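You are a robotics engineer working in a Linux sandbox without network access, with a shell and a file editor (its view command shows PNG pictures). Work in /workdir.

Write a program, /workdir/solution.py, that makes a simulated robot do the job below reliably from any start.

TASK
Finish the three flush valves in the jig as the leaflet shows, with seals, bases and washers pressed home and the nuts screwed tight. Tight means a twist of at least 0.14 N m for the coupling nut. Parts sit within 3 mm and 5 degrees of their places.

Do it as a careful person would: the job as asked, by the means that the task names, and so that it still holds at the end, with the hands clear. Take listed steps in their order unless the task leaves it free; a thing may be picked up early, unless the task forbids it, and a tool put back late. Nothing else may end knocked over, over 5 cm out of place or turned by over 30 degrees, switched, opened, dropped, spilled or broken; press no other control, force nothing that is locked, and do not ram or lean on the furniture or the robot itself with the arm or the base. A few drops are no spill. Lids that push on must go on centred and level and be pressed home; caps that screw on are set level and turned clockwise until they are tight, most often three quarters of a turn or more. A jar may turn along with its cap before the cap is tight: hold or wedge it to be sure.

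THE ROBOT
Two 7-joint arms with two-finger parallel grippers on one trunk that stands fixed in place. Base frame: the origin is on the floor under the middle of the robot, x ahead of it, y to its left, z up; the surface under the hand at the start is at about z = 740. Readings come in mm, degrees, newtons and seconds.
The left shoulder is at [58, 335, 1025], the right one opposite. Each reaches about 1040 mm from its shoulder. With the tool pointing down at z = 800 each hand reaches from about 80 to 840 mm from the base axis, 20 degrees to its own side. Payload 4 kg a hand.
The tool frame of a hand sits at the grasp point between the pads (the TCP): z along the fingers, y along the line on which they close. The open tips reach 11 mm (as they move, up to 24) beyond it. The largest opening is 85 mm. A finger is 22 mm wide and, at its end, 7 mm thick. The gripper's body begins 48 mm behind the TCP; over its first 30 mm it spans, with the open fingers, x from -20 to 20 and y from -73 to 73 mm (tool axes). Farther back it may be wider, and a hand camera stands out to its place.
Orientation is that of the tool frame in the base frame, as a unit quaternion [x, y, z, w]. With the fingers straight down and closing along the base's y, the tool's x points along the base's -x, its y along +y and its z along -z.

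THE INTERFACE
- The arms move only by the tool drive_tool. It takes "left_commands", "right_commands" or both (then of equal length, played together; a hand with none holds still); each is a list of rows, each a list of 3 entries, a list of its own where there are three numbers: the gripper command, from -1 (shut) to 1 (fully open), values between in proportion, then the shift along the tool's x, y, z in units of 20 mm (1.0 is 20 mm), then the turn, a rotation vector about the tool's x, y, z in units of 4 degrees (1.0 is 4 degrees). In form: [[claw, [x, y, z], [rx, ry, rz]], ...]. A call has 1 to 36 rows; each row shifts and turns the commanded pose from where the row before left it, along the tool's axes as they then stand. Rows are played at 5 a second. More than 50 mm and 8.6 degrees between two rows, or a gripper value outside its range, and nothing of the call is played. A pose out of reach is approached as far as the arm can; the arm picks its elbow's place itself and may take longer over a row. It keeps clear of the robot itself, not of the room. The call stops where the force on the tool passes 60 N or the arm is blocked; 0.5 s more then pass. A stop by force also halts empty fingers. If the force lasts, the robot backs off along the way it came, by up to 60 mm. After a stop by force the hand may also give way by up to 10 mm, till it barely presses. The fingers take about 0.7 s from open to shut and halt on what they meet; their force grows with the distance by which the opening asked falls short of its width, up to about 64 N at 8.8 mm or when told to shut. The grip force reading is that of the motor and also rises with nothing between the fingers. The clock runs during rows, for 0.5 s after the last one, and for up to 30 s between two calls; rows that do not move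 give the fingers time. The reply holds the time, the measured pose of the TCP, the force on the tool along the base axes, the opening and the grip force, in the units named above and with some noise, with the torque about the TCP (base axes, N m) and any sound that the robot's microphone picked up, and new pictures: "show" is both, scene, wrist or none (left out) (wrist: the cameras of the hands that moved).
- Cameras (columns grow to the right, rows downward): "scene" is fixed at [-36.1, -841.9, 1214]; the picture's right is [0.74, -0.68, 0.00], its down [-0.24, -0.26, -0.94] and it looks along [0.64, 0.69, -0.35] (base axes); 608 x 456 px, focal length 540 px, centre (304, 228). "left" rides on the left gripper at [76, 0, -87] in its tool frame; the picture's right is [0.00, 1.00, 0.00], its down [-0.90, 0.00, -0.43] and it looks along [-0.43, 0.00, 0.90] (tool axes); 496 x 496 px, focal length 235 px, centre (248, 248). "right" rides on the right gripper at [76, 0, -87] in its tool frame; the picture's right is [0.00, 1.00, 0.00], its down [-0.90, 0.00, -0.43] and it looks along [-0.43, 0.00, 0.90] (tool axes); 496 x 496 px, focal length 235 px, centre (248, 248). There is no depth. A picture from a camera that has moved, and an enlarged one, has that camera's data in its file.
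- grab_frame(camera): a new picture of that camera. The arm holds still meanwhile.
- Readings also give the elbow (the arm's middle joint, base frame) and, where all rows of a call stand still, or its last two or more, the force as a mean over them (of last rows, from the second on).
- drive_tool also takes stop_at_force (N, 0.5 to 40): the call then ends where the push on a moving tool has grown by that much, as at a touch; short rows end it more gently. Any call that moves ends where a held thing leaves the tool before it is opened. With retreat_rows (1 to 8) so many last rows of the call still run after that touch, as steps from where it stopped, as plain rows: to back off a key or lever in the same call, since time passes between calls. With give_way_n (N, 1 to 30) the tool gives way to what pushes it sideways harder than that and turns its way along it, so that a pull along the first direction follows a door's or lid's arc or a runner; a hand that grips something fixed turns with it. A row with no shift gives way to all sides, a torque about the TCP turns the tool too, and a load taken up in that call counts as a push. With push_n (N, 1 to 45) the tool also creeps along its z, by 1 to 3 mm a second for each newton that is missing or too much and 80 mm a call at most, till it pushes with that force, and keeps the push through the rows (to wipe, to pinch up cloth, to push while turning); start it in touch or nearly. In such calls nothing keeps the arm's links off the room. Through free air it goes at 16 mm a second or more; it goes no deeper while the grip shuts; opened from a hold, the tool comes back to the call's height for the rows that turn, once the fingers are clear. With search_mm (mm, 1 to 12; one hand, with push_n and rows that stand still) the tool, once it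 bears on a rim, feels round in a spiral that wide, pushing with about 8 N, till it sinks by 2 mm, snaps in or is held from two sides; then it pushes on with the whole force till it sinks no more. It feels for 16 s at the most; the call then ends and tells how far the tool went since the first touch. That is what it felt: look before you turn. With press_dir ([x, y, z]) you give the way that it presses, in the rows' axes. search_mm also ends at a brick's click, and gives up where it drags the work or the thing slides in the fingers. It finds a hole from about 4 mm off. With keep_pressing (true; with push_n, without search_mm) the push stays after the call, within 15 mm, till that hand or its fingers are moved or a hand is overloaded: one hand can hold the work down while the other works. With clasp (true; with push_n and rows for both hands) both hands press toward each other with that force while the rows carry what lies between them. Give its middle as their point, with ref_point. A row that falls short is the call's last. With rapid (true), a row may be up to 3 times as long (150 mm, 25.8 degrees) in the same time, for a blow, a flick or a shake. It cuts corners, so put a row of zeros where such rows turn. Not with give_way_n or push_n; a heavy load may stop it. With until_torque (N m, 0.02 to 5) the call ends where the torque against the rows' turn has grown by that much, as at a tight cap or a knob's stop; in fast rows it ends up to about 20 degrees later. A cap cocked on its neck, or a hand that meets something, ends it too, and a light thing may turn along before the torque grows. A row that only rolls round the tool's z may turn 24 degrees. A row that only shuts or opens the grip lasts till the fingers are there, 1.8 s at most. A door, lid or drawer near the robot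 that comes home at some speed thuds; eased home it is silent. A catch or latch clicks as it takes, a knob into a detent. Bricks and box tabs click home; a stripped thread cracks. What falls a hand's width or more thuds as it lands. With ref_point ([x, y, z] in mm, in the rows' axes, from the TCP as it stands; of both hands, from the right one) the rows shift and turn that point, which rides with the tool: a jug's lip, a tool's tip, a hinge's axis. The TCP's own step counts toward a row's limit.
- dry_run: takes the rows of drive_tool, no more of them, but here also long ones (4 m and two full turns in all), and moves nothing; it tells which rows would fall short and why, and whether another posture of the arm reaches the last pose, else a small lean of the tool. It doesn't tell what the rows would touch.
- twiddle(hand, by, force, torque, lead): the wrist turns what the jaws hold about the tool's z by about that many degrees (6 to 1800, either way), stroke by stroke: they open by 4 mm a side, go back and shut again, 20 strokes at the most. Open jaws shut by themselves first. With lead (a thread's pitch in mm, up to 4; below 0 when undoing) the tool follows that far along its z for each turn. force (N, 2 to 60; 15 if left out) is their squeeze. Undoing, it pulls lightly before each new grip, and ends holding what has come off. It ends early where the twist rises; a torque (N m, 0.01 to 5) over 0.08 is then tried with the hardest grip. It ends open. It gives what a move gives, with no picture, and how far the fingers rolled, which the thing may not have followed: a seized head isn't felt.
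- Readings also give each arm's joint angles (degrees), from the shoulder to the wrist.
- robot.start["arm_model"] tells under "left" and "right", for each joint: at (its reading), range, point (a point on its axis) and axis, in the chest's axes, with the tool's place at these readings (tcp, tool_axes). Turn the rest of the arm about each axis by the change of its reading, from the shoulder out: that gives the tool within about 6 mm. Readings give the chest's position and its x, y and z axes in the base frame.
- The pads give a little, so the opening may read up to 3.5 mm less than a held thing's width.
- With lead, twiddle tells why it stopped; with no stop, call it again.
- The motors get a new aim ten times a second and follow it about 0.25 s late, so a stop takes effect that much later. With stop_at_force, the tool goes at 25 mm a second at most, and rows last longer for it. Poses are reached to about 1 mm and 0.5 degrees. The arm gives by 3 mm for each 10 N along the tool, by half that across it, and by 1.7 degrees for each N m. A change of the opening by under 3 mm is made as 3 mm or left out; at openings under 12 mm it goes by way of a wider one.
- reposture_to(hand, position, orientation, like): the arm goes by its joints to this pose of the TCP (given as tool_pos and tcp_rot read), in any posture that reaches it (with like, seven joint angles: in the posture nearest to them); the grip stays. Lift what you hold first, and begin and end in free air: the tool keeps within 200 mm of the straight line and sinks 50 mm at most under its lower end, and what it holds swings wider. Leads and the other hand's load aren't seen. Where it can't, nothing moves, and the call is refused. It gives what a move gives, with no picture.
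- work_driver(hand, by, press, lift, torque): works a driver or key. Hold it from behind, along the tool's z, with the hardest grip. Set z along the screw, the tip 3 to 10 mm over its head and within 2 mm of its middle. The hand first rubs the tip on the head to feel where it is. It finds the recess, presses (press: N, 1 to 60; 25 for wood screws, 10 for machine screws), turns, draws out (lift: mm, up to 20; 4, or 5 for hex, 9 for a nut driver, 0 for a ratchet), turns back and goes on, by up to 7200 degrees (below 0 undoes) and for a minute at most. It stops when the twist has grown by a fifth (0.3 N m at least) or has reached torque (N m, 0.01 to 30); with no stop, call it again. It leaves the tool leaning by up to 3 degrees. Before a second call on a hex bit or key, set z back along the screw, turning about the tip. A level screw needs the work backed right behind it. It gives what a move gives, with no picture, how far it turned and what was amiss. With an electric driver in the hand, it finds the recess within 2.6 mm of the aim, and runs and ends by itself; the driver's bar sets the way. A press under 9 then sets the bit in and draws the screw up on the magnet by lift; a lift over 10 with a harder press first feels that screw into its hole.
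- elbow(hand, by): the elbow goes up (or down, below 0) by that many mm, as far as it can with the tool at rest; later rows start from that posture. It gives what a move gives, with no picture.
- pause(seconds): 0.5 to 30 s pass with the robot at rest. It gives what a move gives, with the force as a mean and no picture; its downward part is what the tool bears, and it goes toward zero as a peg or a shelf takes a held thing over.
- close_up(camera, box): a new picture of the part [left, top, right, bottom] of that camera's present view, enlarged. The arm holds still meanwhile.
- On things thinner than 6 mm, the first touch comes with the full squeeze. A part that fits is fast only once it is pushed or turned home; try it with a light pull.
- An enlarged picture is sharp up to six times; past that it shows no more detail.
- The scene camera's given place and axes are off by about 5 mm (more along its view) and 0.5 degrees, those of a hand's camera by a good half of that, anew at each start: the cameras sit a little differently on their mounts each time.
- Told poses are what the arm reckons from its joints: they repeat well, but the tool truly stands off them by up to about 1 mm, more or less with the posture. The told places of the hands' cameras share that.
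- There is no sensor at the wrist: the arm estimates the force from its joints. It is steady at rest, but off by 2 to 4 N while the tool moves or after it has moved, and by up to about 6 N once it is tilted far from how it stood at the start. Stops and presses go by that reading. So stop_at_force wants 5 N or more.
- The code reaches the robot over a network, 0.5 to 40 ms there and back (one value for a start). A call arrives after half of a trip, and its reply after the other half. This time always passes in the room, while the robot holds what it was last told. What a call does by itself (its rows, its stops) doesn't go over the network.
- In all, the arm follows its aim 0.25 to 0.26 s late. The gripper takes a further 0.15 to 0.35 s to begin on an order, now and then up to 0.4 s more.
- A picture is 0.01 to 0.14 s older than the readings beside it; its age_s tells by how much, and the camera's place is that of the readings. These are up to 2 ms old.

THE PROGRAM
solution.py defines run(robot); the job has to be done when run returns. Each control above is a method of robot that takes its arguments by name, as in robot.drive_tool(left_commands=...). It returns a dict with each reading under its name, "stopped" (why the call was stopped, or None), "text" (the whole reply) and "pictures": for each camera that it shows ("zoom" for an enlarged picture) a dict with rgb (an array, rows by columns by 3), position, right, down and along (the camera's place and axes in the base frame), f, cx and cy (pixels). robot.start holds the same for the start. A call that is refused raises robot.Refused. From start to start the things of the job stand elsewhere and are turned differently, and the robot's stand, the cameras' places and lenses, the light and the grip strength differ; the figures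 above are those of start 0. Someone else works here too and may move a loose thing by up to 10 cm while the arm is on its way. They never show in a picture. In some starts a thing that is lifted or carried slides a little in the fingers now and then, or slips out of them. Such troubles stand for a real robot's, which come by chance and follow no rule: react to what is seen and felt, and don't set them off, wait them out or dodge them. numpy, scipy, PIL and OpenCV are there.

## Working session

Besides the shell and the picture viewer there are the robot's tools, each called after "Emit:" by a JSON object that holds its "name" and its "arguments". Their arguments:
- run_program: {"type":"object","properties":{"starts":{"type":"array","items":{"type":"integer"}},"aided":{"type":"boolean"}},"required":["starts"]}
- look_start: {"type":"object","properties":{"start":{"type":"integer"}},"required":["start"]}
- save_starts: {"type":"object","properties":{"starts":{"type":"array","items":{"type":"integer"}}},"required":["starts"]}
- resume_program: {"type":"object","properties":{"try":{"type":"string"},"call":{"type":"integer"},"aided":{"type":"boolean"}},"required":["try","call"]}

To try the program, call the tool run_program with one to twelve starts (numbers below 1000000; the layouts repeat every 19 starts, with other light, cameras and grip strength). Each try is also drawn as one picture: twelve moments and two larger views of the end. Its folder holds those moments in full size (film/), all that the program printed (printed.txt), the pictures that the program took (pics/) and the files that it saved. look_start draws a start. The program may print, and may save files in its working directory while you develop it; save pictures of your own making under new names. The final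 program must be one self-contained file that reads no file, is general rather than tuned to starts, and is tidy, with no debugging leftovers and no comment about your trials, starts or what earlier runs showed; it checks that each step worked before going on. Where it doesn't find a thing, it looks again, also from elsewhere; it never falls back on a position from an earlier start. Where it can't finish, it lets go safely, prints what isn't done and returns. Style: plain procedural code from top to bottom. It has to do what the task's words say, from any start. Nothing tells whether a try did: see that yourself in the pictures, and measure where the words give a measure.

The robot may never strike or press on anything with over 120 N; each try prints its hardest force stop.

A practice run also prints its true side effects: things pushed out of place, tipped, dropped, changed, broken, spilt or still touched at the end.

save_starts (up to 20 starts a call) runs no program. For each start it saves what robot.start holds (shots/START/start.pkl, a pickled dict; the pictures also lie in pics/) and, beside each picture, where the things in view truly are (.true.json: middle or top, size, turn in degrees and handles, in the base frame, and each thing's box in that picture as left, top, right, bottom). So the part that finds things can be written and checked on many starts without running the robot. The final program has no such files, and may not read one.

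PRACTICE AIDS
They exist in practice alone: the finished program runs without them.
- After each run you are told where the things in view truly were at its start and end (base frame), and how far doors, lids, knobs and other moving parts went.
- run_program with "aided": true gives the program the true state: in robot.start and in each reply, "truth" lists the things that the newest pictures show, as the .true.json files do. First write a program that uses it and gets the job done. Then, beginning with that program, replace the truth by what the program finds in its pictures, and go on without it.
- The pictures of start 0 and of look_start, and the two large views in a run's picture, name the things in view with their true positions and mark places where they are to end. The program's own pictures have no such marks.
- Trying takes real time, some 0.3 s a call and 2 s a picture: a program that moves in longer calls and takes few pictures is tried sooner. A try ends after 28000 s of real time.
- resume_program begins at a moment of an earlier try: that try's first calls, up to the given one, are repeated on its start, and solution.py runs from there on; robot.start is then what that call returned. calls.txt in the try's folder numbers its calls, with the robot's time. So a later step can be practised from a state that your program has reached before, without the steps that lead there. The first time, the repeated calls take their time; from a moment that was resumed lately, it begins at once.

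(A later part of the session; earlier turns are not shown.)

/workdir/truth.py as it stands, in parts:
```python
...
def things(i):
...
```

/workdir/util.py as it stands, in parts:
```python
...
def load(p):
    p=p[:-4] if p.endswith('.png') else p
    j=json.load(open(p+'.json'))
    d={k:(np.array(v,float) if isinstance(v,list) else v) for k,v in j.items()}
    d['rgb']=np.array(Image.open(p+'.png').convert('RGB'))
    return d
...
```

```bash
cd /workdir; cat src/c_move.py; cat src/d_see.py; cat src/z_debug.py; cat mk.sh; cat truth.py; cat util.py; cat mont.py
```

```text
# ---------------------------------------------------------------- moving

def pose(hand):
    return (np.array(job.now[hand + "_tool_pos"], float),
            Rotation.from_quat(job.now[hand + "_tcp_rot"]).as_matrix())


def force(hand):
    return np.array(job.now[hand + "_ft_force"], float)


def width(hand):
    return job.now[hand + "_width"]


def drive(hand, poses, **options):
    """Plays the poses as rows. Returns why the arm stopped early, or None."""
    pos, rot = job.aim[hand]
    claw = float(np.clip(job.opening[hand] / 42.5 - 1, -1, 1))
    rows = []
    for to_pos, to_rot in poses:
        rows.append([claw, (rot.T @ (to_pos - pos) / 20).tolist(), (rotvec(rot.T @ to_rot) / 4).tolist()])
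        pos, rot = to_pos, to_rot
    for first in range(0, len(rows), 36):
        job.now = job.robot.drive_tool(**{hand + "_commands": rows[first:first + 36]}, **options)
        why = job.now["stopped"] or ("out of reach" if "out of reach" in job.now["text"] else None)
        if why:
            break
    off = np.linalg.norm(pose(hand)[0] - pos) > 1.5 or np.linalg.norm(rotvec(pose(hand)[1].T @ rot)) > 0.6
    job.aim[hand] = pose(hand) if why or off or "push_n" in options else (pos, rot)
    return why


def between(start, end, step, sweep):
    """Poses along a straight line, at most step mm and sweep degrees apart, without the start."""
    spin = rotvec(start[1].T @ end[1])
    count = int(max(1, np.ceil(np.linalg.norm(end[0] - start[0]) / step), np.ceil(np.linalg.norm(spin) / sweep)))
    return [(start[0] + (end[0] - start[0]) * t, start[1] @ turn(spin, np.linalg.norm(spin) * t))
            for t in np.arange(1, count + 1) / count]


def slide(hand, pos=None, rot=None, step=25, **options):
    start = job.aim[hand]
    end = (start[0] if pos is None else np.asarray(pos, float), start[1] if rot is None else rot)
    return drive(hand, between(start, end, step, min(7.5, step / 2)), **options)


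def shift(hand, by, step=25, **options):
    return slide(hand, job.aim[hand][0] + by, step=step, **options)


def grip(hand, opening):
    job.opening[hand] = opening
    drive(hand, [job.aim[hand]])
    return width(hand)


def rest(seconds=0.5):
    job.now = job.robot.pause(seconds=seconds)


def sweep_between(hand, start, end):
    """Like between, but turning by way of the arm's front and bowed to stay within reach."""
    arm = job.arm[hand]
    headings = [bearing(np.cross(UP, rot[:, 1])) for _, rot in (start, end)]
    fronts = [bearing(pos - arm.shoulder) for pos, _ in (start, end)]
    upright = [turn(UP, -h) @ rot for h, (_, rot) in zip(headings, (start, end))]
    offsets = [wrap(h - f) for h, f in zip(headings, fronts)]
    spin = offsets[1] - offsets[0] + wrap(fronts[1] - fronts[0])
    tip = rotvec(upright[0].T @ upright[1])
    count = int(max(1, np.ceil(np.linalg.norm(end[0] - start[0]) / 40),
                    np.ceil(np.hypot(spin, np.linalg.norm(tip)) / 7.5)))
    spans = [np.linalg.norm(pos - rot[:, 2] * arm.hand - arm.shoulder) for pos, rot in (start, end)]
    poses = [start]
    for t in np.arange(1, count + 1) / count:
        pos = start[0] + (end[0] - start[0]) * t
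        rot = turn(UP, headings[0] + spin * t) @ upright[0] @ turn(tip, np.linalg.norm(tip) * t)
        poses += between(poses[-1], (within_reach(hand, pos, rot, min(spans + [310]), max(spans + [700])), rot), 48, 8.4)
    return poses[1:]


def within_reach(hand, pos, rot, near=310, far=700):
    """The position, moved level toward or away from the shoulder till the wrist is within reach."""
    arm = job.arm[hand]
    span = pos - rot[:, 2] * arm.hand - arm.shoulder
    wanted = np.clip(np.linalg.norm(span), near, far)
    out = np.sqrt(max(wanted ** 2 - span[2] ** 2, 0))
    return pos + unit(span * [1, 1, 0]) * (out - np.hypot(span[0], span[1]))


def outline_balls(hand):
    balls = hand_balls(width(hand))
    return balls if job.load[hand] is None else np.vstack([balls, job.load[hand]])


def travel(hand, pos, rot):
    """Takes the hand through free air to a pose, over whatever is in the way."""
    start, end, balls = job.aim[hand], (np.asarray(pos, float), rot), outline_balls(hand)
    ends = [clearance(hand, *p, balls) for p in (start, end)]
    routes = []
    for height in (0, 130, 200, 280, 350, 420, 490):
        vias = [(within_reach(hand, np.r_[p[:2], TABLE + height], r), r) for p, r in (start, end) if p[2] < TABLE + height]
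        stops = [start] + vias + [end]
        poses = sum((sweep_between(hand, a, b) for a, b in zip(stops, stops[1:])), [])
        worst = 0
        for p, r in poses:
            margin, _, elbow = posture(hand, p, r)
            wanted = min([30] + [gap - 2 + 0.25 * np.linalg.norm(p - e[0]) for gap, e in zip(ends, (start, end))])
            worst = min(worst, clearance(hand, p, r, balls, elbow=elbow) - wanted, margin - 3)
        routes.append((worst, poses))
        if worst >= 0:
            break
    worst, poses = max(routes, key=lambda route: route[0])
    if worst < -20:
        raise Trouble(f"there is no clear way for the {hand} hand")
    why = drive(hand, poses)
    if why == "out of reach":
        reposture(hand, *end)
    elif why:
        raise Trouble(f"the {hand} hand was stopped on its way: {why}")
    elif np.linalg.norm(pose(hand)[0] - end[0]) > 1.5:
        slide(hand, *end)


def reposture(hand, pos, rot):
    like = posture(hand, pos, rot)[1]
    if like is None:
        raise Trouble(f"a pose is out of the {hand} arm's reach")
    job.now = job.robot.reposture_to(hand=hand, position=pos.tolist(), like=like.tolist(),
                                     orientation=Rotation.from_matrix(rot).as_quat().tolist())
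    job.aim[hand] = pose(hand)


# ---------------------------------------------------------------- pictures and outlines

def view_of(hand, picture):
    """A picture with its camera's place, corrected for how the camera sits on its mount."""
    axes = np.column_stack([picture[k] for k in ("right", "down", "along")])
    place, tilt = job.mount[hand]
    rgb = np.asarray(picture["rgb"], np.float32)
    return SimpleNamespace(hand=hand, eye=picture["position"] + axes @ place, axes=axes @ tilt, f=picture["f"],
                           centre=np.array([picture["cx"], picture["cy"]]), rgb=rgb,
                           tone=cv2.GaussianBlur(16 * np.sqrt(rgb), (0, 0), 0.8), tool=pose(hand), opening=width(hand))


def project(view, points):
    d = (np.asarray(points, float) - view.eye) @ view.axes
    return view.centre + view.f * d[..., :2] / np.maximum(d[..., 2:], 1e-3)


def sample(image, pixels):
    """Image values at pixel positions of any shape."""
    flat = (pixels.reshape(-1, 2) - 0.5).astype(np.float32)
    padded = np.resize(flat, (-(-len(flat) // 1024), 1024, 2))
    values = cv2.remap(image, padded[..., 0], padded[..., 1], cv2.INTER_LINEAR, borderMode=cv2.BORDER_REPLICATE)
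    return values.reshape((-1,) + image.shape[2:])[:len(flat)].reshape(pixels.shape[:-1] + image.shape[2:])


def in_picture(view, pixels):
    return ((pixels > 3) & (pixels < np.array(view.rgb.shape[1::-1]) - 3)).all(-1)


def snap(hand):
    return view_of(hand, job.robot.grab_frame(camera=hand)["pictures"][hand])


def zoom(hand, point, radius):
    """An enlarged picture of a ball in the room."""
    pos, rot = pose(hand)
    full = job.robot.start["pictures"][hand]
    d = (rot.T @ (point - pos) - CAMERA_PLACE) @ CAMERA_AXES - job.mount[hand][0]
    size = full["rgb"].shape[0]
    half = np.clip(full["f"] * radius / max(d[2], 1) * np.linalg.norm(d) / max(d[2], 1), size / 12, size / 2)
    u, v = np.clip([full["cx"], full["cy"]] + full["f"] * d[:2] / max(d[2], 1), half, size - half)
    reply = job.robot.close_up(camera=hand, box=[int(u - half), int(v - half), int(u + half), int(v + half)])
    return view_of(hand, reply["pictures"]["zoom"])


def line(a, b, count=12):
    """Points and tangents along a straight edge."""
    a, b = np.asarray(a, float), np.asarray(b, float)
    return a + np.linspace(0.05, 0.95, count)[:, None] * (b - a), np.tile(unit(b - a), (count, 1))


def arc(centre, radius, start=0, end=360, count=36):
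    t = np.radians(np.linspace(start, end, count, endpoint=False))
    ring = np.column_stack([np.cos(t), np.sin(t), 0 * t])
    return centre + radius * ring, np.cross(UP, ring)


def joined(edges):
    return np.vstack([e[0] for e in edges]), np.vstack([e[1] for e in edges])


def hidden_by(kind, centre, axis, points, eye, shrink=0.5):
    """Which of the points a round part hides from the eye."""
    profile = np.array(PROFILE[kind], float)
    low = profile[:, 1].min() - 4
    body = np.zeros((int(4 * (np.ptp(profile[:, 1]) + 8)), int(4 * (profile[:, 0].max() + 4))), np.uint8)
    cv2.fillPoly(body, [np.round(4 * (profile - [0, low])).astype(np.int32)], 1)
    kernel = np.ones((1 + int(8 * abs(shrink)),) * 2, np.uint8)
    body = cv2.erode(body, kernel) if shrink > 0 else cv2.dilate(body, kernel)
    frame = axes_about(axis)
    points, eye = (points - centre) @ frame, (eye - centre) @ frame
    rays = points[:, None] + unit(eye - points)[:, None] * np.arange(2.0, 200)[:, None]
    rows = np.clip(4 * (rays[..., 2] - low) + 0.5, 0, body.shape[0] - 1).astype(int)
    columns = np.clip(4 * np.hypot(rays[..., 0], rays[..., 1]) + 0.5, 0, body.shape[1] - 1).astype(int)
    return body[rows, columns].any(1)


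def hidden_by_hand(view, points):
    pos, rot = view.tool
    balls = hand_balls(view.opening)
    balls = balls[balls[:, 2] > -90]
    centres, rays = pos + balls[:, :3] @ rot.T - view.eye, points - view.eye
    depth = np.linalg.norm(rays, axis=1)
    along = unit(rays) @ centres.T
    off = np.sqrt(np.maximum((centres ** 2).sum(1) - along ** 2, 0))
    return ((off < balls[:, 3] + 3) & (along < depth[:, None]) & (along > 0)).any(1)


def contour(kind, centre, axis, eye, step=2.0, creases=True):
    """Points and tangents of the edges that a round part shows to the eye."""
    profile, frame = np.array(PROFILE[kind], float), axes_about(axis)
    sides = np.roll(profile, -1, 0) - profile
    normals = unit(sides[:, ::-1] * [1, -1])
    x, y, height = (eye - centre) @ frame
    out, toward = np.hypot(x, y) + 1e-6, np.arctan2(y, x)
    edges = []
    for i, (r, h) in enumerate(profile):
        if r > 0:
            points, tangents = arc([0, 0, h], r, count=max(12, int(6.3 * r / step)))
            lit = [n[0] * (points[:, :2] @ [x, y] / r - r) + n[1] * (height - h) > 0 for n in (normals[i - 1], normals[i])]
            seen = (lit[0] != lit[1]) | (lit[0] & lit[1] & (creases and normals[i - 1] @ normals[i] < 0.3))
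            edges.append((points[seen], tangents[seen]))
        if abs(normals[i, 0]) > 0.05 and 2 * r + sides[i, 0] > 0:
            grazing = (r - normals[i, 1] * (height - h) / normals[i, 0]) / out
            for t in toward + np.array([1, -1]) * np.arccos(grazing) if abs(grazing) < 1 else ():
                a, b = ([q * np.cos(t), q * np.sin(t), z] for q, z in (profile[i], profile[i] + sides[i]))
                edges.append(line(a, b, max(1, int(np.linalg.norm(sides[i]) / step))))
    points, tangents = joined(edges)
    points, tangents = centre + points @ frame.T, tangents @ frame.T
    seen = ~hidden_by(kind, centre, axis, points, eye)
    return points[seen], tangents[seen]


def edge_profiles(view, points, tangents, offsets):
    """How strong an edge lies at each offset (pixels) across each model edge."""
    at = project(view, points)
    along = unit(project(view, points + 0.1 * tangents) - at)
    across = along[:, ::-1] * [1, -1]
    steps = np.r_[offsets[0] - 0.5, offsets, offsets[-1] + 0.5]
    grid = at[:, None] + across[:, None] * steps[:, None]
    tones = sum(sample(view.tone, grid + k * along[:, None]) for k in (-1.5, 0, 1.5)) / 3
    return at, across, np.linalg.norm(tones[:, 2:] - tones[:, :-2], axis=2) * in_picture(view, at)[:, None]


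def match_edges(view, points, tangents, reach):
    """For each model point the nearby edge in the picture: its place, normal and weight."""
    offsets = np.arange(-reach - 0.5, reach + 0.51, 0.5)
    at, across, strength = edge_profiles(view, points, tangents, offsets)
    peaks = (strength[:, 1:-1] >= strength[:, :-2]) & (strength[:, 1:-1] >= strength[:, 2:])
    merit = np.sqrt(strength[:, 1:-1]) * np.exp(-0.5 * (offsets[1:-1] / reach) ** 2) * peaks
    k, rows = merit.argmax(1) + 1, np.arange(len(points))
    a, b, c = (strength[rows, k + j] for j in (-1, 0, 1))
    found = offsets[k] + 0.5 * np.clip(0.5 * (a - c) / np.minimum(a - 2 * b + c, -1e-6), -1, 1)
    return at + across * found[:, None], across, np.clip((b - 2) / 10, 0, 1) * (merit.max(1) > 0)


def search_edges(view, points, tangents, shifts):
    """Of the given shifts of a model, the one that lays it best on the picture's edges."""
    jumps = project(view, points + shifts[:, None]) - project(view, points)
    reach = np.ceil(np.linalg.norm(jumps, axis=2).max()) + 2
    _, across, strength = edge_profiles(view, points, tangents, np.arange(-reach, reach + 0.1, 0.5))
    strength = cv2.GaussianBlur(np.sqrt(np.clip(strength - 1.5, 0, 25)).astype(np.float32), (0, 1), 2.5)
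    columns = np.round(2 * ((jumps * across).sum(2) + reach)).astype(int)
    return shifts[strength[np.arange(len(points)), columns].mean(1).argmax()]


def fit_edges(views, models, moved, spread, reaches, start=None):
    """Fits parameters x so that moved(x, points) lies on the edges in all views.

    spread is how far each parameter is expected to be from zero. Returns x and the share of
    the model that found its edge."""
    x = np.zeros(len(spread)) if start is None else np.array(start, float)
    for reach in reaches:
        matches = [match_edges(v, moved(x, p), moved(x, p + t) - moved(x, p), reach) for v, (p, t) in zip(views, models)]
        weights = np.concatenate([m[2] for m in matches])

        def misses(y):
            return np.concatenate([((project(v, moved(y, p)) - at) * across).sum(1)
                                   for v, (p, _), (at, across, _) in zip(views, models, matches)])

        for _ in range(3):
            trust = weights / np.sqrt(1 + (misses(x) / max(reach / 4, 0.6)) ** 2)
            x = least_squares(lambda y: np.r_[misses(y) * trust, 2 * y / spread], x, method="lm", max_nfev=30).x
    return x, float(np.mean((abs(misses(x)) < 1.5) & (weights > 0.15)))


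def grid(*extents):
    """All points of a grid, given as (half size, step) for each axis."""
    ticks = [np.arange(-int(half / step), int(half / step) + 1) * step for half, step in extents]
    return np.stack(np.meshgrid(*ticks, indexing="ij"), -1).reshape(-1, len(extents)).astype(float)


def fit_part(views, kind, centre, axis, slack=(4, 4, 2), lean=2.0, covers=(), heights=(-1000, 1000), frame=np.eye(3)):
    """Refines the place of a round part: (centre, axis, share of its outline that was found).

    slack is how far off it may be along the axes of frame, covers are parts that may hide it,
    and heights is the stretch along its axis that counts."""
    def visible(view):
        points, tangents = contour(kind, centre, axis, view.eye)
        height = (points - centre) @ axis
        keep = in_picture(view, project(view, points)) & (height >= heights[0]) & (height <= heights[1])
        keep &= ~hidden_by_hand(view, points)
        for cover in covers:
            keep &= ~hidden_by(*cover, points, view.eye, -1.0)
        return points[keep], tangents[keep]

    def moved(x, points):
        tip = Rotation.from_rotvec(np.radians(axes_about(axis)[:, :2] @ x[3:])).as_matrix()
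        return pivot + (points - pivot) @ tip.T + frame @ x[:3]

    centre, axis, slack = np.array(centre, float), unit(axis), np.array(slack, float)
    first = visible(views[0])
    if len(first[0]) < 20:
        return centre, axis, 0.0
    centre = centre + search_edges(views[0], *first, grid(*[(s, max(s / 7, 0.6)) for s in slack]) @ frame.T)
    share = 0.0
    for reaches in ((8, 6), (4, 3, 2.5)):
        models = [visible(view) for view in views]
        if min(len(m[0]) for m in models) < 20:
            return centre, axis, 0.0
        pivot = centre + axis * np.mean((models[0][0] - centre) @ axis)
        x, share = fit_edges(views, models, moved, np.r_[np.maximum(slack / 2, 0.02), lean, lean], reaches)
        centre, axis = moved(x, centre), unit(moved(x, centre + axis) - moved(x, centre))
    return centre, axis, share


def calibrate(hand, picture):
    """Finds how the camera sits on its mount from the outline of the open gripper."""
    job.mount[hand] = np.zeros(3), np.eye(3)
    view = view_of(hand, picture)
    view.eye, view.axes = np.zeros(3), np.eye(3)
    points, tangents = joined([line(np.multiply(e[:3], side), np.multiply(e[3:], side), 10)
                               for e in GRIPPER_EDGES for side in ([1, 1, 1], [1, -1, 1])])
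    model = (points - CAMERA_PLACE) @ CAMERA_AXES, tangents @ CAMERA_AXES

    def moved(x, p):
        return (p - x[:3]) @ Rotation.from_rotvec(np.radians(x[3:])).as_matrix()

    start = -search_edges(view, *model, grid((5.6, 0.7), (5.6, 0.7), (11, 1.0)))
    x, share = fit_edges([view], [model], moved, np.array([10, 10, 20, 1.2, 1.2, 1.2]), (6, 4, 3, 2), np.r_[start, 0, 0, 0])
    if share > 0.6:
        job.mount[hand] = x[:3], Rotation.from_rotvec(np.radians(x[3:])).as_matrix()
    return share > 0.6


# ======== development aids, left out of the final file
np.set_printoptions(precision=1,suppress=True,linewidth=200)
DBG=SimpleNamespace(n=0,calls=0,verbose=True)
def log(*a): print('[%d|%.0f]'%(DBG.calls,job.now['t']),*a)
def st(hand,tag=''):
    p,R=pose(hand);n=job.now
    log(tag,hand[0],p,'aim-',job.aim[hand][0]-p,'F',n[hand+'_ft_force'],'T',n[hand+'_torque'],'w',n[hand+'_width'],'gf',n[hand+'_finger_force'],'q',[int(q) for q in n[hand+'_joint angles']])
def overlay(view,points,name):
    im=view.rgb.astype(np.uint8).copy()
    for u,v in project(view,points):
        if abs(u)<3000 and abs(v)<3000: cv2.circle(im,(int((u-.5)*16),int((v-.5)*16)),14,(0,255,0),-1,cv2.LINE_AA,4)
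    DBG.n+=1;cv2.imwrite('o%03d_c%d_%s.jpg'%(DBG.n,DBG.calls,name),im[...,::-1])
_fit_edges=fit_edges
def fit_edges(views,models,moved,*a,**k):
    x,s=_fit_edges(views,models,moved,*a,**k);DBG.last=[(v,moved(x,m[0])) for v,m in zip(views,models)];return x,s
_fit_part=fit_part
def fit_part(views,kind,centre,axis,*a,**k):
    DBG.last=[];c,ax,s=_fit_part(views,kind,centre,axis,*a,**k)
    log('fit',kind,c,'moved',c-centre,'axis',np.degrees(ax),'share %.2f'%s,'o%d'%(DBG.n+1))
    for v,p in DBG.last: overlay(v,p,kind)
    return c,ax,s
class Spy:
    def __init__(s,r): s.r=r;s.start=r.start;s.Refused=r.Refused
    def __getattr__(s,n):
        f=getattr(s.r,n)
        def g(**k):
            DBG.calls+=1;r=f(**k)
            ls=[l for l in r['text'].split('\n') if not l.startswith(('left_','right_','chest','t:')) and 'joints allow' not in l and 'f, cx and cy' not in l and l.strip()]
            if ls: print('   [%d] %s >>'%(DBG.calls,n),' | '.join(ls)[:400])
            return r
        return g
def begin(robot):
    job.robot=Spy(robot);job.now=robot.start
    job.arm={h:read_arm(h) for h in HANDS};job.aim={h:pose(h) for h in HANDS}
    job.opening={h:85.0 for h in HANDS};job.load={h:None for h in HANDS};job.solids={};job.mount={}
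#!/bin/bash
cat src/[a-x]_*.py src/z_debug.py "$@" > solution.py
import json
def things(i):
    seen={}
    for c in ['scene','left','right']:
        for t in json.load(open(f'/workdir/shots/{i%19}/pics/000_{c}.true.json'))['things']:
            seen[(t['name'],tuple(t['centre']))]=t
    out={}
    for (n,c),t in seen.items(): out.setdefault(n,[]).append(c)
    return out
import json,numpy as np,cv2
from PIL import Image
np.set_printoptions(precision=2,suppress=True,linewidth=160)
def load(p):
    p=p[:-4] if p.endswith('.png') else p
    j=json.load(open(p+'.json'))
    d={k:(np.array(v,float) if isinstance(v,list) else v) for k,v in j.items()}
    d['rgb']=np.array(Image.open(p+'.png').convert('RGB'))
    return d
def ray(pic,u,v):
    d=pic['along']+pic['right']*(u-pic['cx'])/pic['f']+pic['down']*(v-pic['cy'])/pic['f']
    return d/np.linalg.norm(d)
def onz(pic,u,v,z):
    d=ray(pic,u,v); return pic['position']+d*(z-pic['position'][2])/d[2]
def tri(obs):
    A=np.zeros((3,3));b=np.zeros(3)
    for pic,u,v in obs:
        d=ray(pic,u,v);M=np.eye(3)-np.outer(d,d);A+=M;b+=M@pic['position']
    P=np.linalg.solve(A,b)
    return P,[round(float(np.linalg.norm(np.cross(P-pic['position'],ray(pic,u,v)))),2) for pic,u,v in obs]
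def proj(pic,P):
    d=np.asarray(P,float)-pic['position']
    z=d@pic['along']
    return np.stack([pic['cx']+pic['f']*(d@pic['right'])/z,pic['cy']+pic['f']*(d@pic['down'])/z],-1)
import sys,numpy as np
from PIL import Image, ImageDraw
def mont(files,out,cols=3,scale=1.0):
    ims=[Image.open(f).convert('RGB') for f in files]
    w=max(i.width for i in ims);h=max(i.height for i in ims)
    rows=(len(ims)+cols-1)//cols
    M=Image.new('RGB',(w*cols,h*rows))
    d=ImageDraw.Draw(M)
    for k,(i,f) in enumerate(zip(ims,files)):
        M.paste(i,((k%cols)*w,(k//cols)*h)); d.text(((k%cols)*w+3,(k//cols)*h+3),f.split('/')[-1],fill=(255,255,0))
    if scale!=1: M=M.resize((int(M.width*scale),int(M.height*scale)),Image.LANCZOS)
    M.save(out)
if __name__=='__main__':
    mont(sys.argv[3:],'/workdir/tmp/m.png',int(sys.argv[1]),float(sys.argv[2]))
```

View /workdir/start0/pics/000_scene.png

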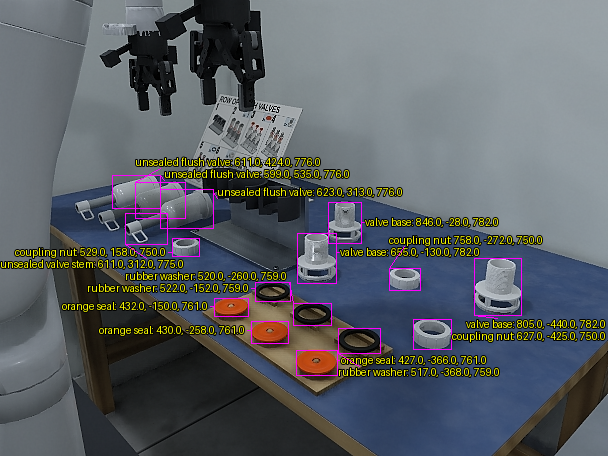

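```bash
cd /workdir; python -c "
import truth
for i in range(19):
    t=truth.things(i)
    print(i,{k:[[round(x) for x in c] for c in v] for k,v in t.items()})
"; python - <<'E'
import json
j=json.load(open('/workdir/shots/1/pics/000_scene.true.json'))
print(j.keys())
for t in j['things'][:20]: print(t)
E
ls runs/008_start1 runs/008_start1/pics | head -80; cat runs/008_start1/calls.txt | head
```

```text
0 {'unsealed flush valve': [[599, 535, 776], [611, 424, 776], [623, 313, 776]], 'orange seal': [[432, -150, 761], [430, -258, 761], [427, -366, 761]], 'valve base': [[846, -28, 782], [655, -130, 782], [805, -440, 782]], 'rubber washer': [[522, -152, 759], [520, -260, 759], [517, -368, 759]], 'coupling nut': [[529, 158, 750], [758, -272, 750], [627, -425, 750]], 'unsealed valve stem': [[611, 312, 775]]}
1 {'unsealed flush valve': [[449, 485, 776], [461, 374, 776], [473, 263, 776]], 'orange seal': [[279, -176, 761], [292, -284, 761], [304, -391, 761]], 'valve base': [[634, 9, 782], [682, -338, 782], [694, -191, 782]], 'rubber washer': [[369, -166, 759], [381, -273, 759], [394, -381, 759]], 'coupling nut': [[289, -40, 750], [579, -310, 750], [498, -433, 750]], 'unsealed valve stem': [[461, 262, 775]]}
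2 {'unsealed flush valve': [[549, 485, 776], [561, 374, 776], [573, 263, 776]], 'orange seal': [[397, -168, 761], [392, -276, 761], [388, -384, 761]], 'valve base': [[799, -305, 782], [861, -89, 782], [693, -483, 782]], 'rubber washer': [[486, -172, 759], [482, -280, 759], [477, -388, 759]], 'coupling nut': [[464, -61, 750], [587, -240, 750], [530, -527, 750]], 'seal board': [[437, -278, 752]]}
3 {'unsealed flush valve': [[449, 485, 776], [461, 374, 776], [473, 263, 776]], 'orange seal': [[296, -160, 761], [291, -268, 761], [285, -376, 761]], 'valve base': [[620, -61, 782], [620, -222, 782], [662, -362, 782]], 'rubber washer': [[386, -165, 759], [381, -272, 759], [375, -380, 759]], 'coupling nut': [[324, -16, 750], [509, -203, 750], [535, -400, 750]], 'seal board': [[336, -270, 752]]}
4 {'unsealed flush valve': [[549, 535, 776], [561, 424, 776], [573, 313, 776]], 'orange seal': [[374, -183, 761], [378, -291, 761], [382, -399, 761]], 'valve base': [[814, 46, 782], [689, -178, 782], [528, -498, 782]], 'rubber washer': [[464, -180, 759], [468, -288, 759], [472, -396, 759]], 'coupling nut': [[472, -74, 750], [562, -300, 750], [686, -359, 750]], 'seal board': [[423, -289, 752]]}
5 {'unsealed flush valve': [[449, 485, 776], [461, 374, 776], [473, 263, 776]], 'orange seal': [[348, -258, 761], [324, -364, 761], [301, -469, 761]], 'valve base': [[700, -365, 782], [687, -12, 782], [624, -548, 782]], 'rubber washer': [[436, -278, 759], [412, -383, 759], [389, -489, 759]], 'coupling nut': [[378, -98, 750], [700, -220, 750], [591, -310, 750]], 'seal board': [[368, -374, 752]]}
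6 {'unsealed flush valve': [[499, 585, 776], [511, 474, 776], [523, 363, 776]], 'orange seal': [[350, -102, 761], [350, -210, 761], [350, -318, 761]], 'valve base': [[719, 92, 782], [587, -227, 782], [550, -364, 782]], 'rubber washer': [[440, -102, 759], [440, -210, 759], [440, -318, 759]], 'coupling nut': [[440, 118, 750], [600, -104, 750], [447, -437, 750]], 'seal board': [[395, -210, 752]]}
7 {'unsealed flush valve': [[499, 435, 776], [511, 324, 776], [523, 213, 776]], 'orange seal': [[358, -233, 761], [358, -341, 761], [357, -449, 761]], 'valve base': [[711, -163, 782], [759, -292, 782], [689, -436, 782]], 'rubber washer': [[448, -233, 759], [448, -341, 759], [447, -449, 759]], 'coupling nut': [[534, -399, 750], [396, -108, 750], [544, -522, 750]], 'seal board': [[403, -341, 752]]}
8 {'unsealed flush valve': [[549, 435, 776], [561, 324, 776], [573, 213, 776]], 'orange seal': [[380, -160, 761], [388, -268, 761], [396, -376, 761]], 'valve base': [[775, -181, 782], [727, -312, 782], [768, -438, 782]], 'rubber washer': [[470, -153, 759], [478, -261, 759], [486, -369, 759]], 'coupling nut': [[629, -260, 750], [776, -578, 750]], 'seal board': [[433, -265, 752]], 'unsealed valve stem': [[561, 212, 775]]}
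9 {'unsealed flush valve': [[449, 585, 776], [461, 474, 776], [473, 363, 776]], 'orange seal': [[287, -132, 761], [291, -240, 761], [295, -347, 761]], 'valve base': [[656, 59, 782], [661, -149, 782], [523, -331, 782]], 'rubber washer': [[377, -128, 759], [381, -236, 759], [384, -344, 759]], 'coupling nut': [[379, 10, 750], [544, -94, 750], [747, -252, 750]], 'seal board': [[336, -238, 752]]}
10 {'unsealed flush valve': [[449, 485, 776], [461, 374, 776], [473, 263, 776]], 'orange seal': [[296, -207, 761], [292, -315, 761], [288, -423, 761]], 'valve base': [[687, -24, 782], [526, -255, 782], [547, -432, 782]], 'rubber washer': [[386, -211, 759], [382, -319, 759], [378, -426, 759]], 'coupling nut': [[382, -21, 750], [781, -362, 750], [626, -188, 750]], 'unsealed valve stem': [[461, 262, 775]]}
11 {'unsealed flush valve': [[499, 385, 776], [511, 274, 776], [523, 163, 776]], 'orange seal': [[344, -349, 761], [349, -456, 761], [354, -564, 761]], 'valve base': [[745, -212, 782], [672, -435, 782], [669, -598, 782]], 'rubber washer': [[434, -345, 759], [439, -452, 759], [444, -560, 759]], 'coupling nut': [[424, -10, 750], [538, -368, 750], [539, -550, 750]], 'unsealed valve stem': [[511, 162, 775]]}
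12 {'unsealed flush valve': [[449, 435, 776], [461, 324, 776], [473, 213, 776]], 'orange seal': [[292, -246, 761], [299, -354, 761], [305, -462, 761]], 'valve base': [[373, -50, 782], [698, -83, 782], [688, -219, 782]], 'rubber washer': [[382, -241, 759], [389, -349, 759], [395, -457, 759]], 'coupling nut': [[327, -607, 750], [562, -347, 750], [591, -438, 750]], 'seal board': [[344, -352, 752]]}
13 {'unsealed flush valve': [[549, 485, 776], [561, 374, 776], [573, 263, 776]], 'orange seal': [[389, -222, 761], [391, -330, 761], [393, -438, 761]], 'valve base': [[598, -215, 782], [420, -68, 782], [720, -392, 782]], 'rubber washer': [[479, -220, 759], [481, -328, 759], [483, -436, 759]], 'coupling nut': [[773, 20, 750], [612, -352, 750], [602, -487, 750]], 'seal board': [[436, -329, 752]]}
14 {'unsealed flush valve': [[449, 385, 776], [461, 274, 776], [473, 163, 776]], 'orange seal': [[302, -329, 761], [296, -437, 761], [290, -545, 761]], 'valve base': [[325, -153, 782], [557, -490, 782], [799, -480, 782]], 'rubber washer': [[392, -334, 759], [386, -442, 759], [380, -550, 759]], 'coupling nut': [[346, -32, 750], [518, -332, 750], [533, -637, 750]], 'seal board': [[341, -440, 752]]}
15 {'unsealed flush valve': [[599, 485, 776], [611, 374, 776], [623, 263, 776]], 'orange seal': [[445, -188, 761], [450, -296, 761], [454, -404, 761]], 'valve base': [[815, -34, 782], [649, -338, 782], [467, -536, 782]], 'rubber washer': [[535, -185, 759], [540, -293, 759], [544, -401, 759]], 'coupling nut': [[636, -222, 750], [946, -437, 750], [672, -447, 750]], 'seal board': [[495, -295, 752]]}
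16 {'unsealed flush valve': [[599, 485, 776], [611, 374, 776], [623, 263, 776]], 'orange seal': [[434, -217, 761], [436, -325, 761], [438, -433, 761]], 'valve base': [[685, -253, 782], [820, -273, 782], [739, -542, 782]], 'rubber washer': [[524, -215, 759], [526, -323, 759], [528, -431, 759]], 'coupling nut': [[457, -69, 750], [553, 29, 750], [720, -400, 750]], 'seal board': [[481, -324, 752]]}
17 {'unsealed flush valve': [[499, 485, 776], [511, 374, 776], [523, 263, 776]], 'orange seal': [[340, -226, 761], [336, -334, 761], [332, -442, 761]], 'valve base': [[733, -143, 782], [761, -334, 782], [602, -342, 782]], 'rubber washer': [[430, -229, 759], [426, -337, 759], [422, -445, 759]], 'coupling nut': [[564, -207, 750], [411, -35, 750], [803, -470, 750]], 'unsealed valve stem': [[511, 262, 775]]}
18 {'unsealed flush valve': [[499, 485, 776], [511, 374, 776], [523, 263, 776]], 'orange seal': [[334, -172, 761], [332, -280, 761], [330, -388, 761]], 'valve base': [[787, -239, 782], [600, -309, 782], [735, -371, 782]], 'rubber washer': [[424, -174, 759], [422, -282, 759], [420, -390, 759]], 'coupling nut': [[719, -16, 750], [682, -164, 750], [467, -520, 750]], 'seal board': [[377, -281, 752]]}
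dict_keys(['time_s', 'things'])
{'name': 'unsealed flush valve', 'centre': [449.0, 485.0, 776.0], 'size': [78.0, 78.0, 118.0], 'yaw': -91.0, 'tilt': 86, 'foot_top_z': [719.0, 833.0], 'box': [221, 135, 258, 164]}
{'name': 'unsealed flush valve', 'centre': [461.0, 374.0, 776.0], 'size': [78.0, 78.0, 118.0], 'yaw': -88.0, 'tilt': 86, 'foot_top_z': [719.0, 833.0], 'box': [237, 153, 275, 184]}
{'name': 'unsealed flush valve', 'centre': [473.0, 263.0, 776.0], 'size': [78.0, 78.0, 118.0], 'yaw': -85.0, 'tilt': 86, 'foot_top_z': [719.0, 833.0], 'box': [254, 172, 290, 205]}
{'name': 'orange seal', 'centre': [279.0, -176.0, 761.0], 'size': [58.0, 58.0, 4.0], 'yaw': -83.0, 'tilt': 0, 'foot_top_z': [759.0, 762.0], 'box': [271, 308, 290, 326]}
{'name': 'valve base', 'centre': [634.0, 9.0, 782.0], 'size': [78.0, 78.0, 83.0], 'yaw': -26.0, 'tilt': 0, 'foot_top_z': [740.0, 823.0], 'box': [343, 210, 365, 239]}
{'name': 'rubber washer', 'centre': [369.0, -166.0, 759.0], 'size': [64.0, 64.0, 6.0], 'yaw': -83.0, 'tilt': 0, 'foot_top_z': [756.0, 762.0], 'box': [295, 292, 317, 312]}
{'name': 'coupling nut', 'centre': [289.0, -40.0, 750.0], 'size': [58.0, 58.0, 20.0], 'yaw': 162.0, 'tilt': 0, 'foot_top_z': [740.0, 760.0]}
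{'name': 'orange seal', 'centre': [292.0, -284.0, 761.0], 'size': [58.0, 58.0, 4.0], 'yaw': -83.0, 'tilt': 0, 'foot_top_z': [759.0, 762.0], 'box': [291, 335, 312, 354]}
{'name': 'valve base', 'centre': [682.0, -338.0, 782.0], 'size': [78.0, 78.0, 83.0], 'yaw': 102.0, 'tilt': 0, 'foot_top_z': [740.0, 823.0], 'box': [414, 285, 442, 316]}
{'name': 'rubber washer', 'centre': [381.0, -273.0, 759.0], 'size': [64.0, 64.0, 6.0], 'yaw': -83.0, 'tilt': 0, 'foot_top_z': [756.0, 762.0], 'box': [316, 318, 339, 339]}
{'name': 'coupling nut', 'centre': [579.0, -310.0, 750.0], 'size': [58.0, 58.0, 20.0], 'yaw': -123.0, 'tilt': 0, 'foot_top_z': [740.0, 760.0], 'box': [382, 302, 403, 322]}
{'name': 'orange seal', 'centre': [304.0, -391.0, 761.0], 'size': [58.0, 58.0, 4.0], 'yaw': -83.0, 'tilt': 0, 'foot_top_z': [759.0, 762.0], 'box': [313, 364, 335, 384]}
{'name': 'valve base', 'centre': [694.0, -191.0, 782.0], 'size': [78.0, 78.0, 83.0], 'yaw': 158.0, 'tilt': 0, 'foot_top_z': [740.0, 823.0], 'box': [390, 247, 416, 278]}
{'name': 'rubber washer', 'centre': [394.0, -381.0, 759.0], 'size': [64.0, 64.0, 6.0], 'yaw': -83.0, 'tilt': 0, 'foot_top_z': [756.0, 762.0], 'box': [339, 346, 362, 368]}
{'name': 'coupling nut', 'centre': [498.0, -433.0, 750.0], 'size': [58.0, 58.0, 20.0], 'yaw': -76.0, 'tilt': 0, 'foot_top_z': [740.0, 760.0], 'box': [381, 347, 403, 369]}
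{'name': 'unsealed valve stem', 'centre': [461.0, 262.0, 775.0], 'moves': 'slides', 'axis': [1.0, 0.05, 0.06], 'now': -0.0, 'shut_open': [0.0, -32.0], 'box': [228, 178, 292, 223]}
runs/008_start1:
calls.txt
film
film.png
pics
printed.txt
solution.py

runs/008_start1/pics:
000_left.json
000_left.png
000_right.json
000_right.png
000_scene.json
000_scene.png
004_right.json
004_right.png
005_zoom.json
005_zoom.png
008_zoom.json
008_zoom.png
028_zoom.json
028_zoom.png
030_zoom.json
030_zoom.png
1 9.6 s reposture_to
2 13.5 s reposture_to
3 13.5 s grab_frame
4 13.5 s close_up
5 18.5 s reposture_to
6 18.5 s close_up
7 19.5 s pause
8 20.5 s pause
9 21.5 s pause
10 22.2 s drive_tool
```

```bash
cd /workdir; for d in runs/*; do echo $d; ls $d/pics | grep png | tr '\n' ' '; echo; done; ls tmp | head -50
```

```text
runs/002_start1
000_left.png 000_right.png 000_scene.png 
runs/003_start9
000_left.png 000_right.png 000_scene.png 001_zoom.png 002_zoom.png 003_zoom.png 004_zoom.png 005_zoom.png 006_zoom.png 007_zoom.png 008_zoom.png 009_zoom.png 010_zoom.png 011_zoom.png 
runs/004_start0
000_left.png 000_right.png 000_scene.png 002_left.png 003_zoom.png 004_zoom.png 005_zoom.png 006_zoom.png 007_zoom.png 008_zoom.png 010_right.png 011_zoom.png 014_right.png 015_zoom.png 016_zoom.png 018_zoom.png 021_zoom.png 
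runs/005_start1
000_left.png 000_right.png 000_scene.png 003_left.png 004_zoom.png 005_zoom.png 006_zoom.png 007_zoom.png 010_left.png 011_zoom.png 012_zoom.png 013_zoom.png 015_left.png 016_zoom.png 019_left.png 020_zoom.png 021_zoom.png 
runs/006_start1
000_left.png 000_right.png 000_scene.png 005_zoom.png 007_zoom.png 010_zoom.png 012_zoom.png 014_zoom.png 017_zoom.png 019_zoom.png 021_zoom.png 024_zoom.png 026_zoom.png 029_zoom.png 031_zoom.png 033_zoom.png 036_zoom.png 038_zoom.png 040_zoom.png 043_zoom.png 048_zoom.png 051_zoom.png 053_zoom.png 056_zoom.png 058_zoom.png 060_zoom.png 064_zoom.png 065_zoom.png 067_zoom.png 068_zoom.png 070_zoom.png 071_zoom.png 074_zoom.png 075_zoom.png 076_zoom.png 077_zoom.png 079_zoom.png 080_zoom.png 081_zoom.png 082_zoom.png 084_zoom.png 085_zoom.png 086_zoom.png 087_zoom.png 
runs/008_start1
000_left.png 000_right.png 000_scene.png 004_right.png 005_zoom.png 008_zoom.png 028_zoom.png 030_zoom.png 
m.png
m_left0.png
m_left1.png
m_right0.png
m_right1.png
m_scene0.png
m_scene1.png
segs.npy
```

```bash
cd /workdir; python mont.py 4 0.8 runs/004_start0/pics/00[2-8]*.png runs/004_start0/pics/010_right.png
```

```text
(no output)
```

View /workdir/tmp/m.png

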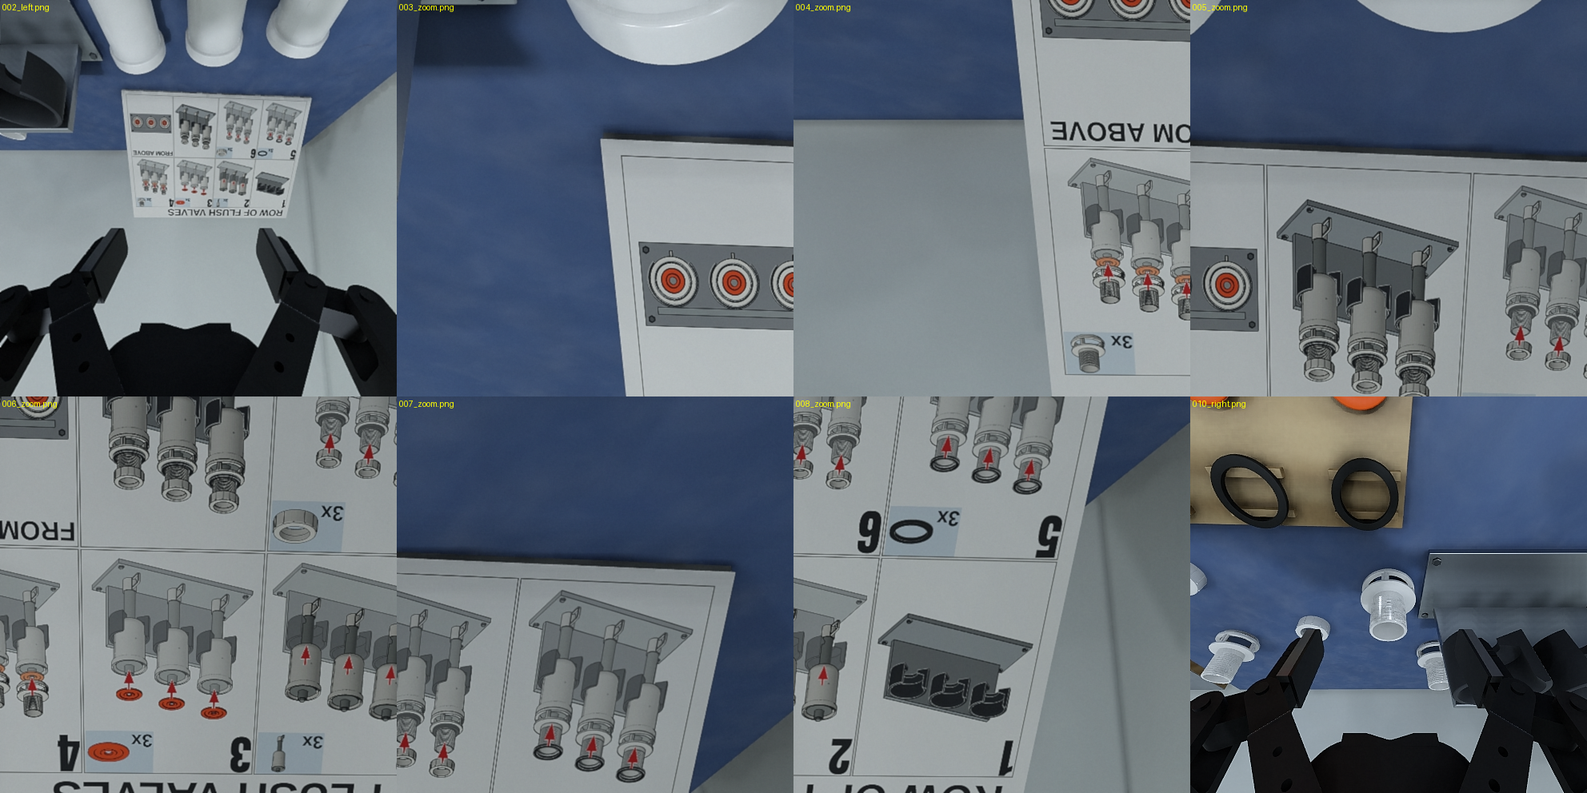

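```bash
cd /workdir; python mont.py 4 0.8 runs/005_start1/pics/0{03,04,05,06,07,10,11,12,13,15,16,19}*.png; grep -n "jig\|cup\|500" c*.py | head -20
```

```text
c6.py:8:def jig(x,k,p):
c6.py:26:x,r=fit(pics,jig,[500,32,900,95,44,848,18,848,-59,158,748,44,135,895,56],(14,10,8,6,4,3,2),prior=np.ones(15)*3);print(x)
c6.py:27:show(pics,jig,x,cols=3)
```

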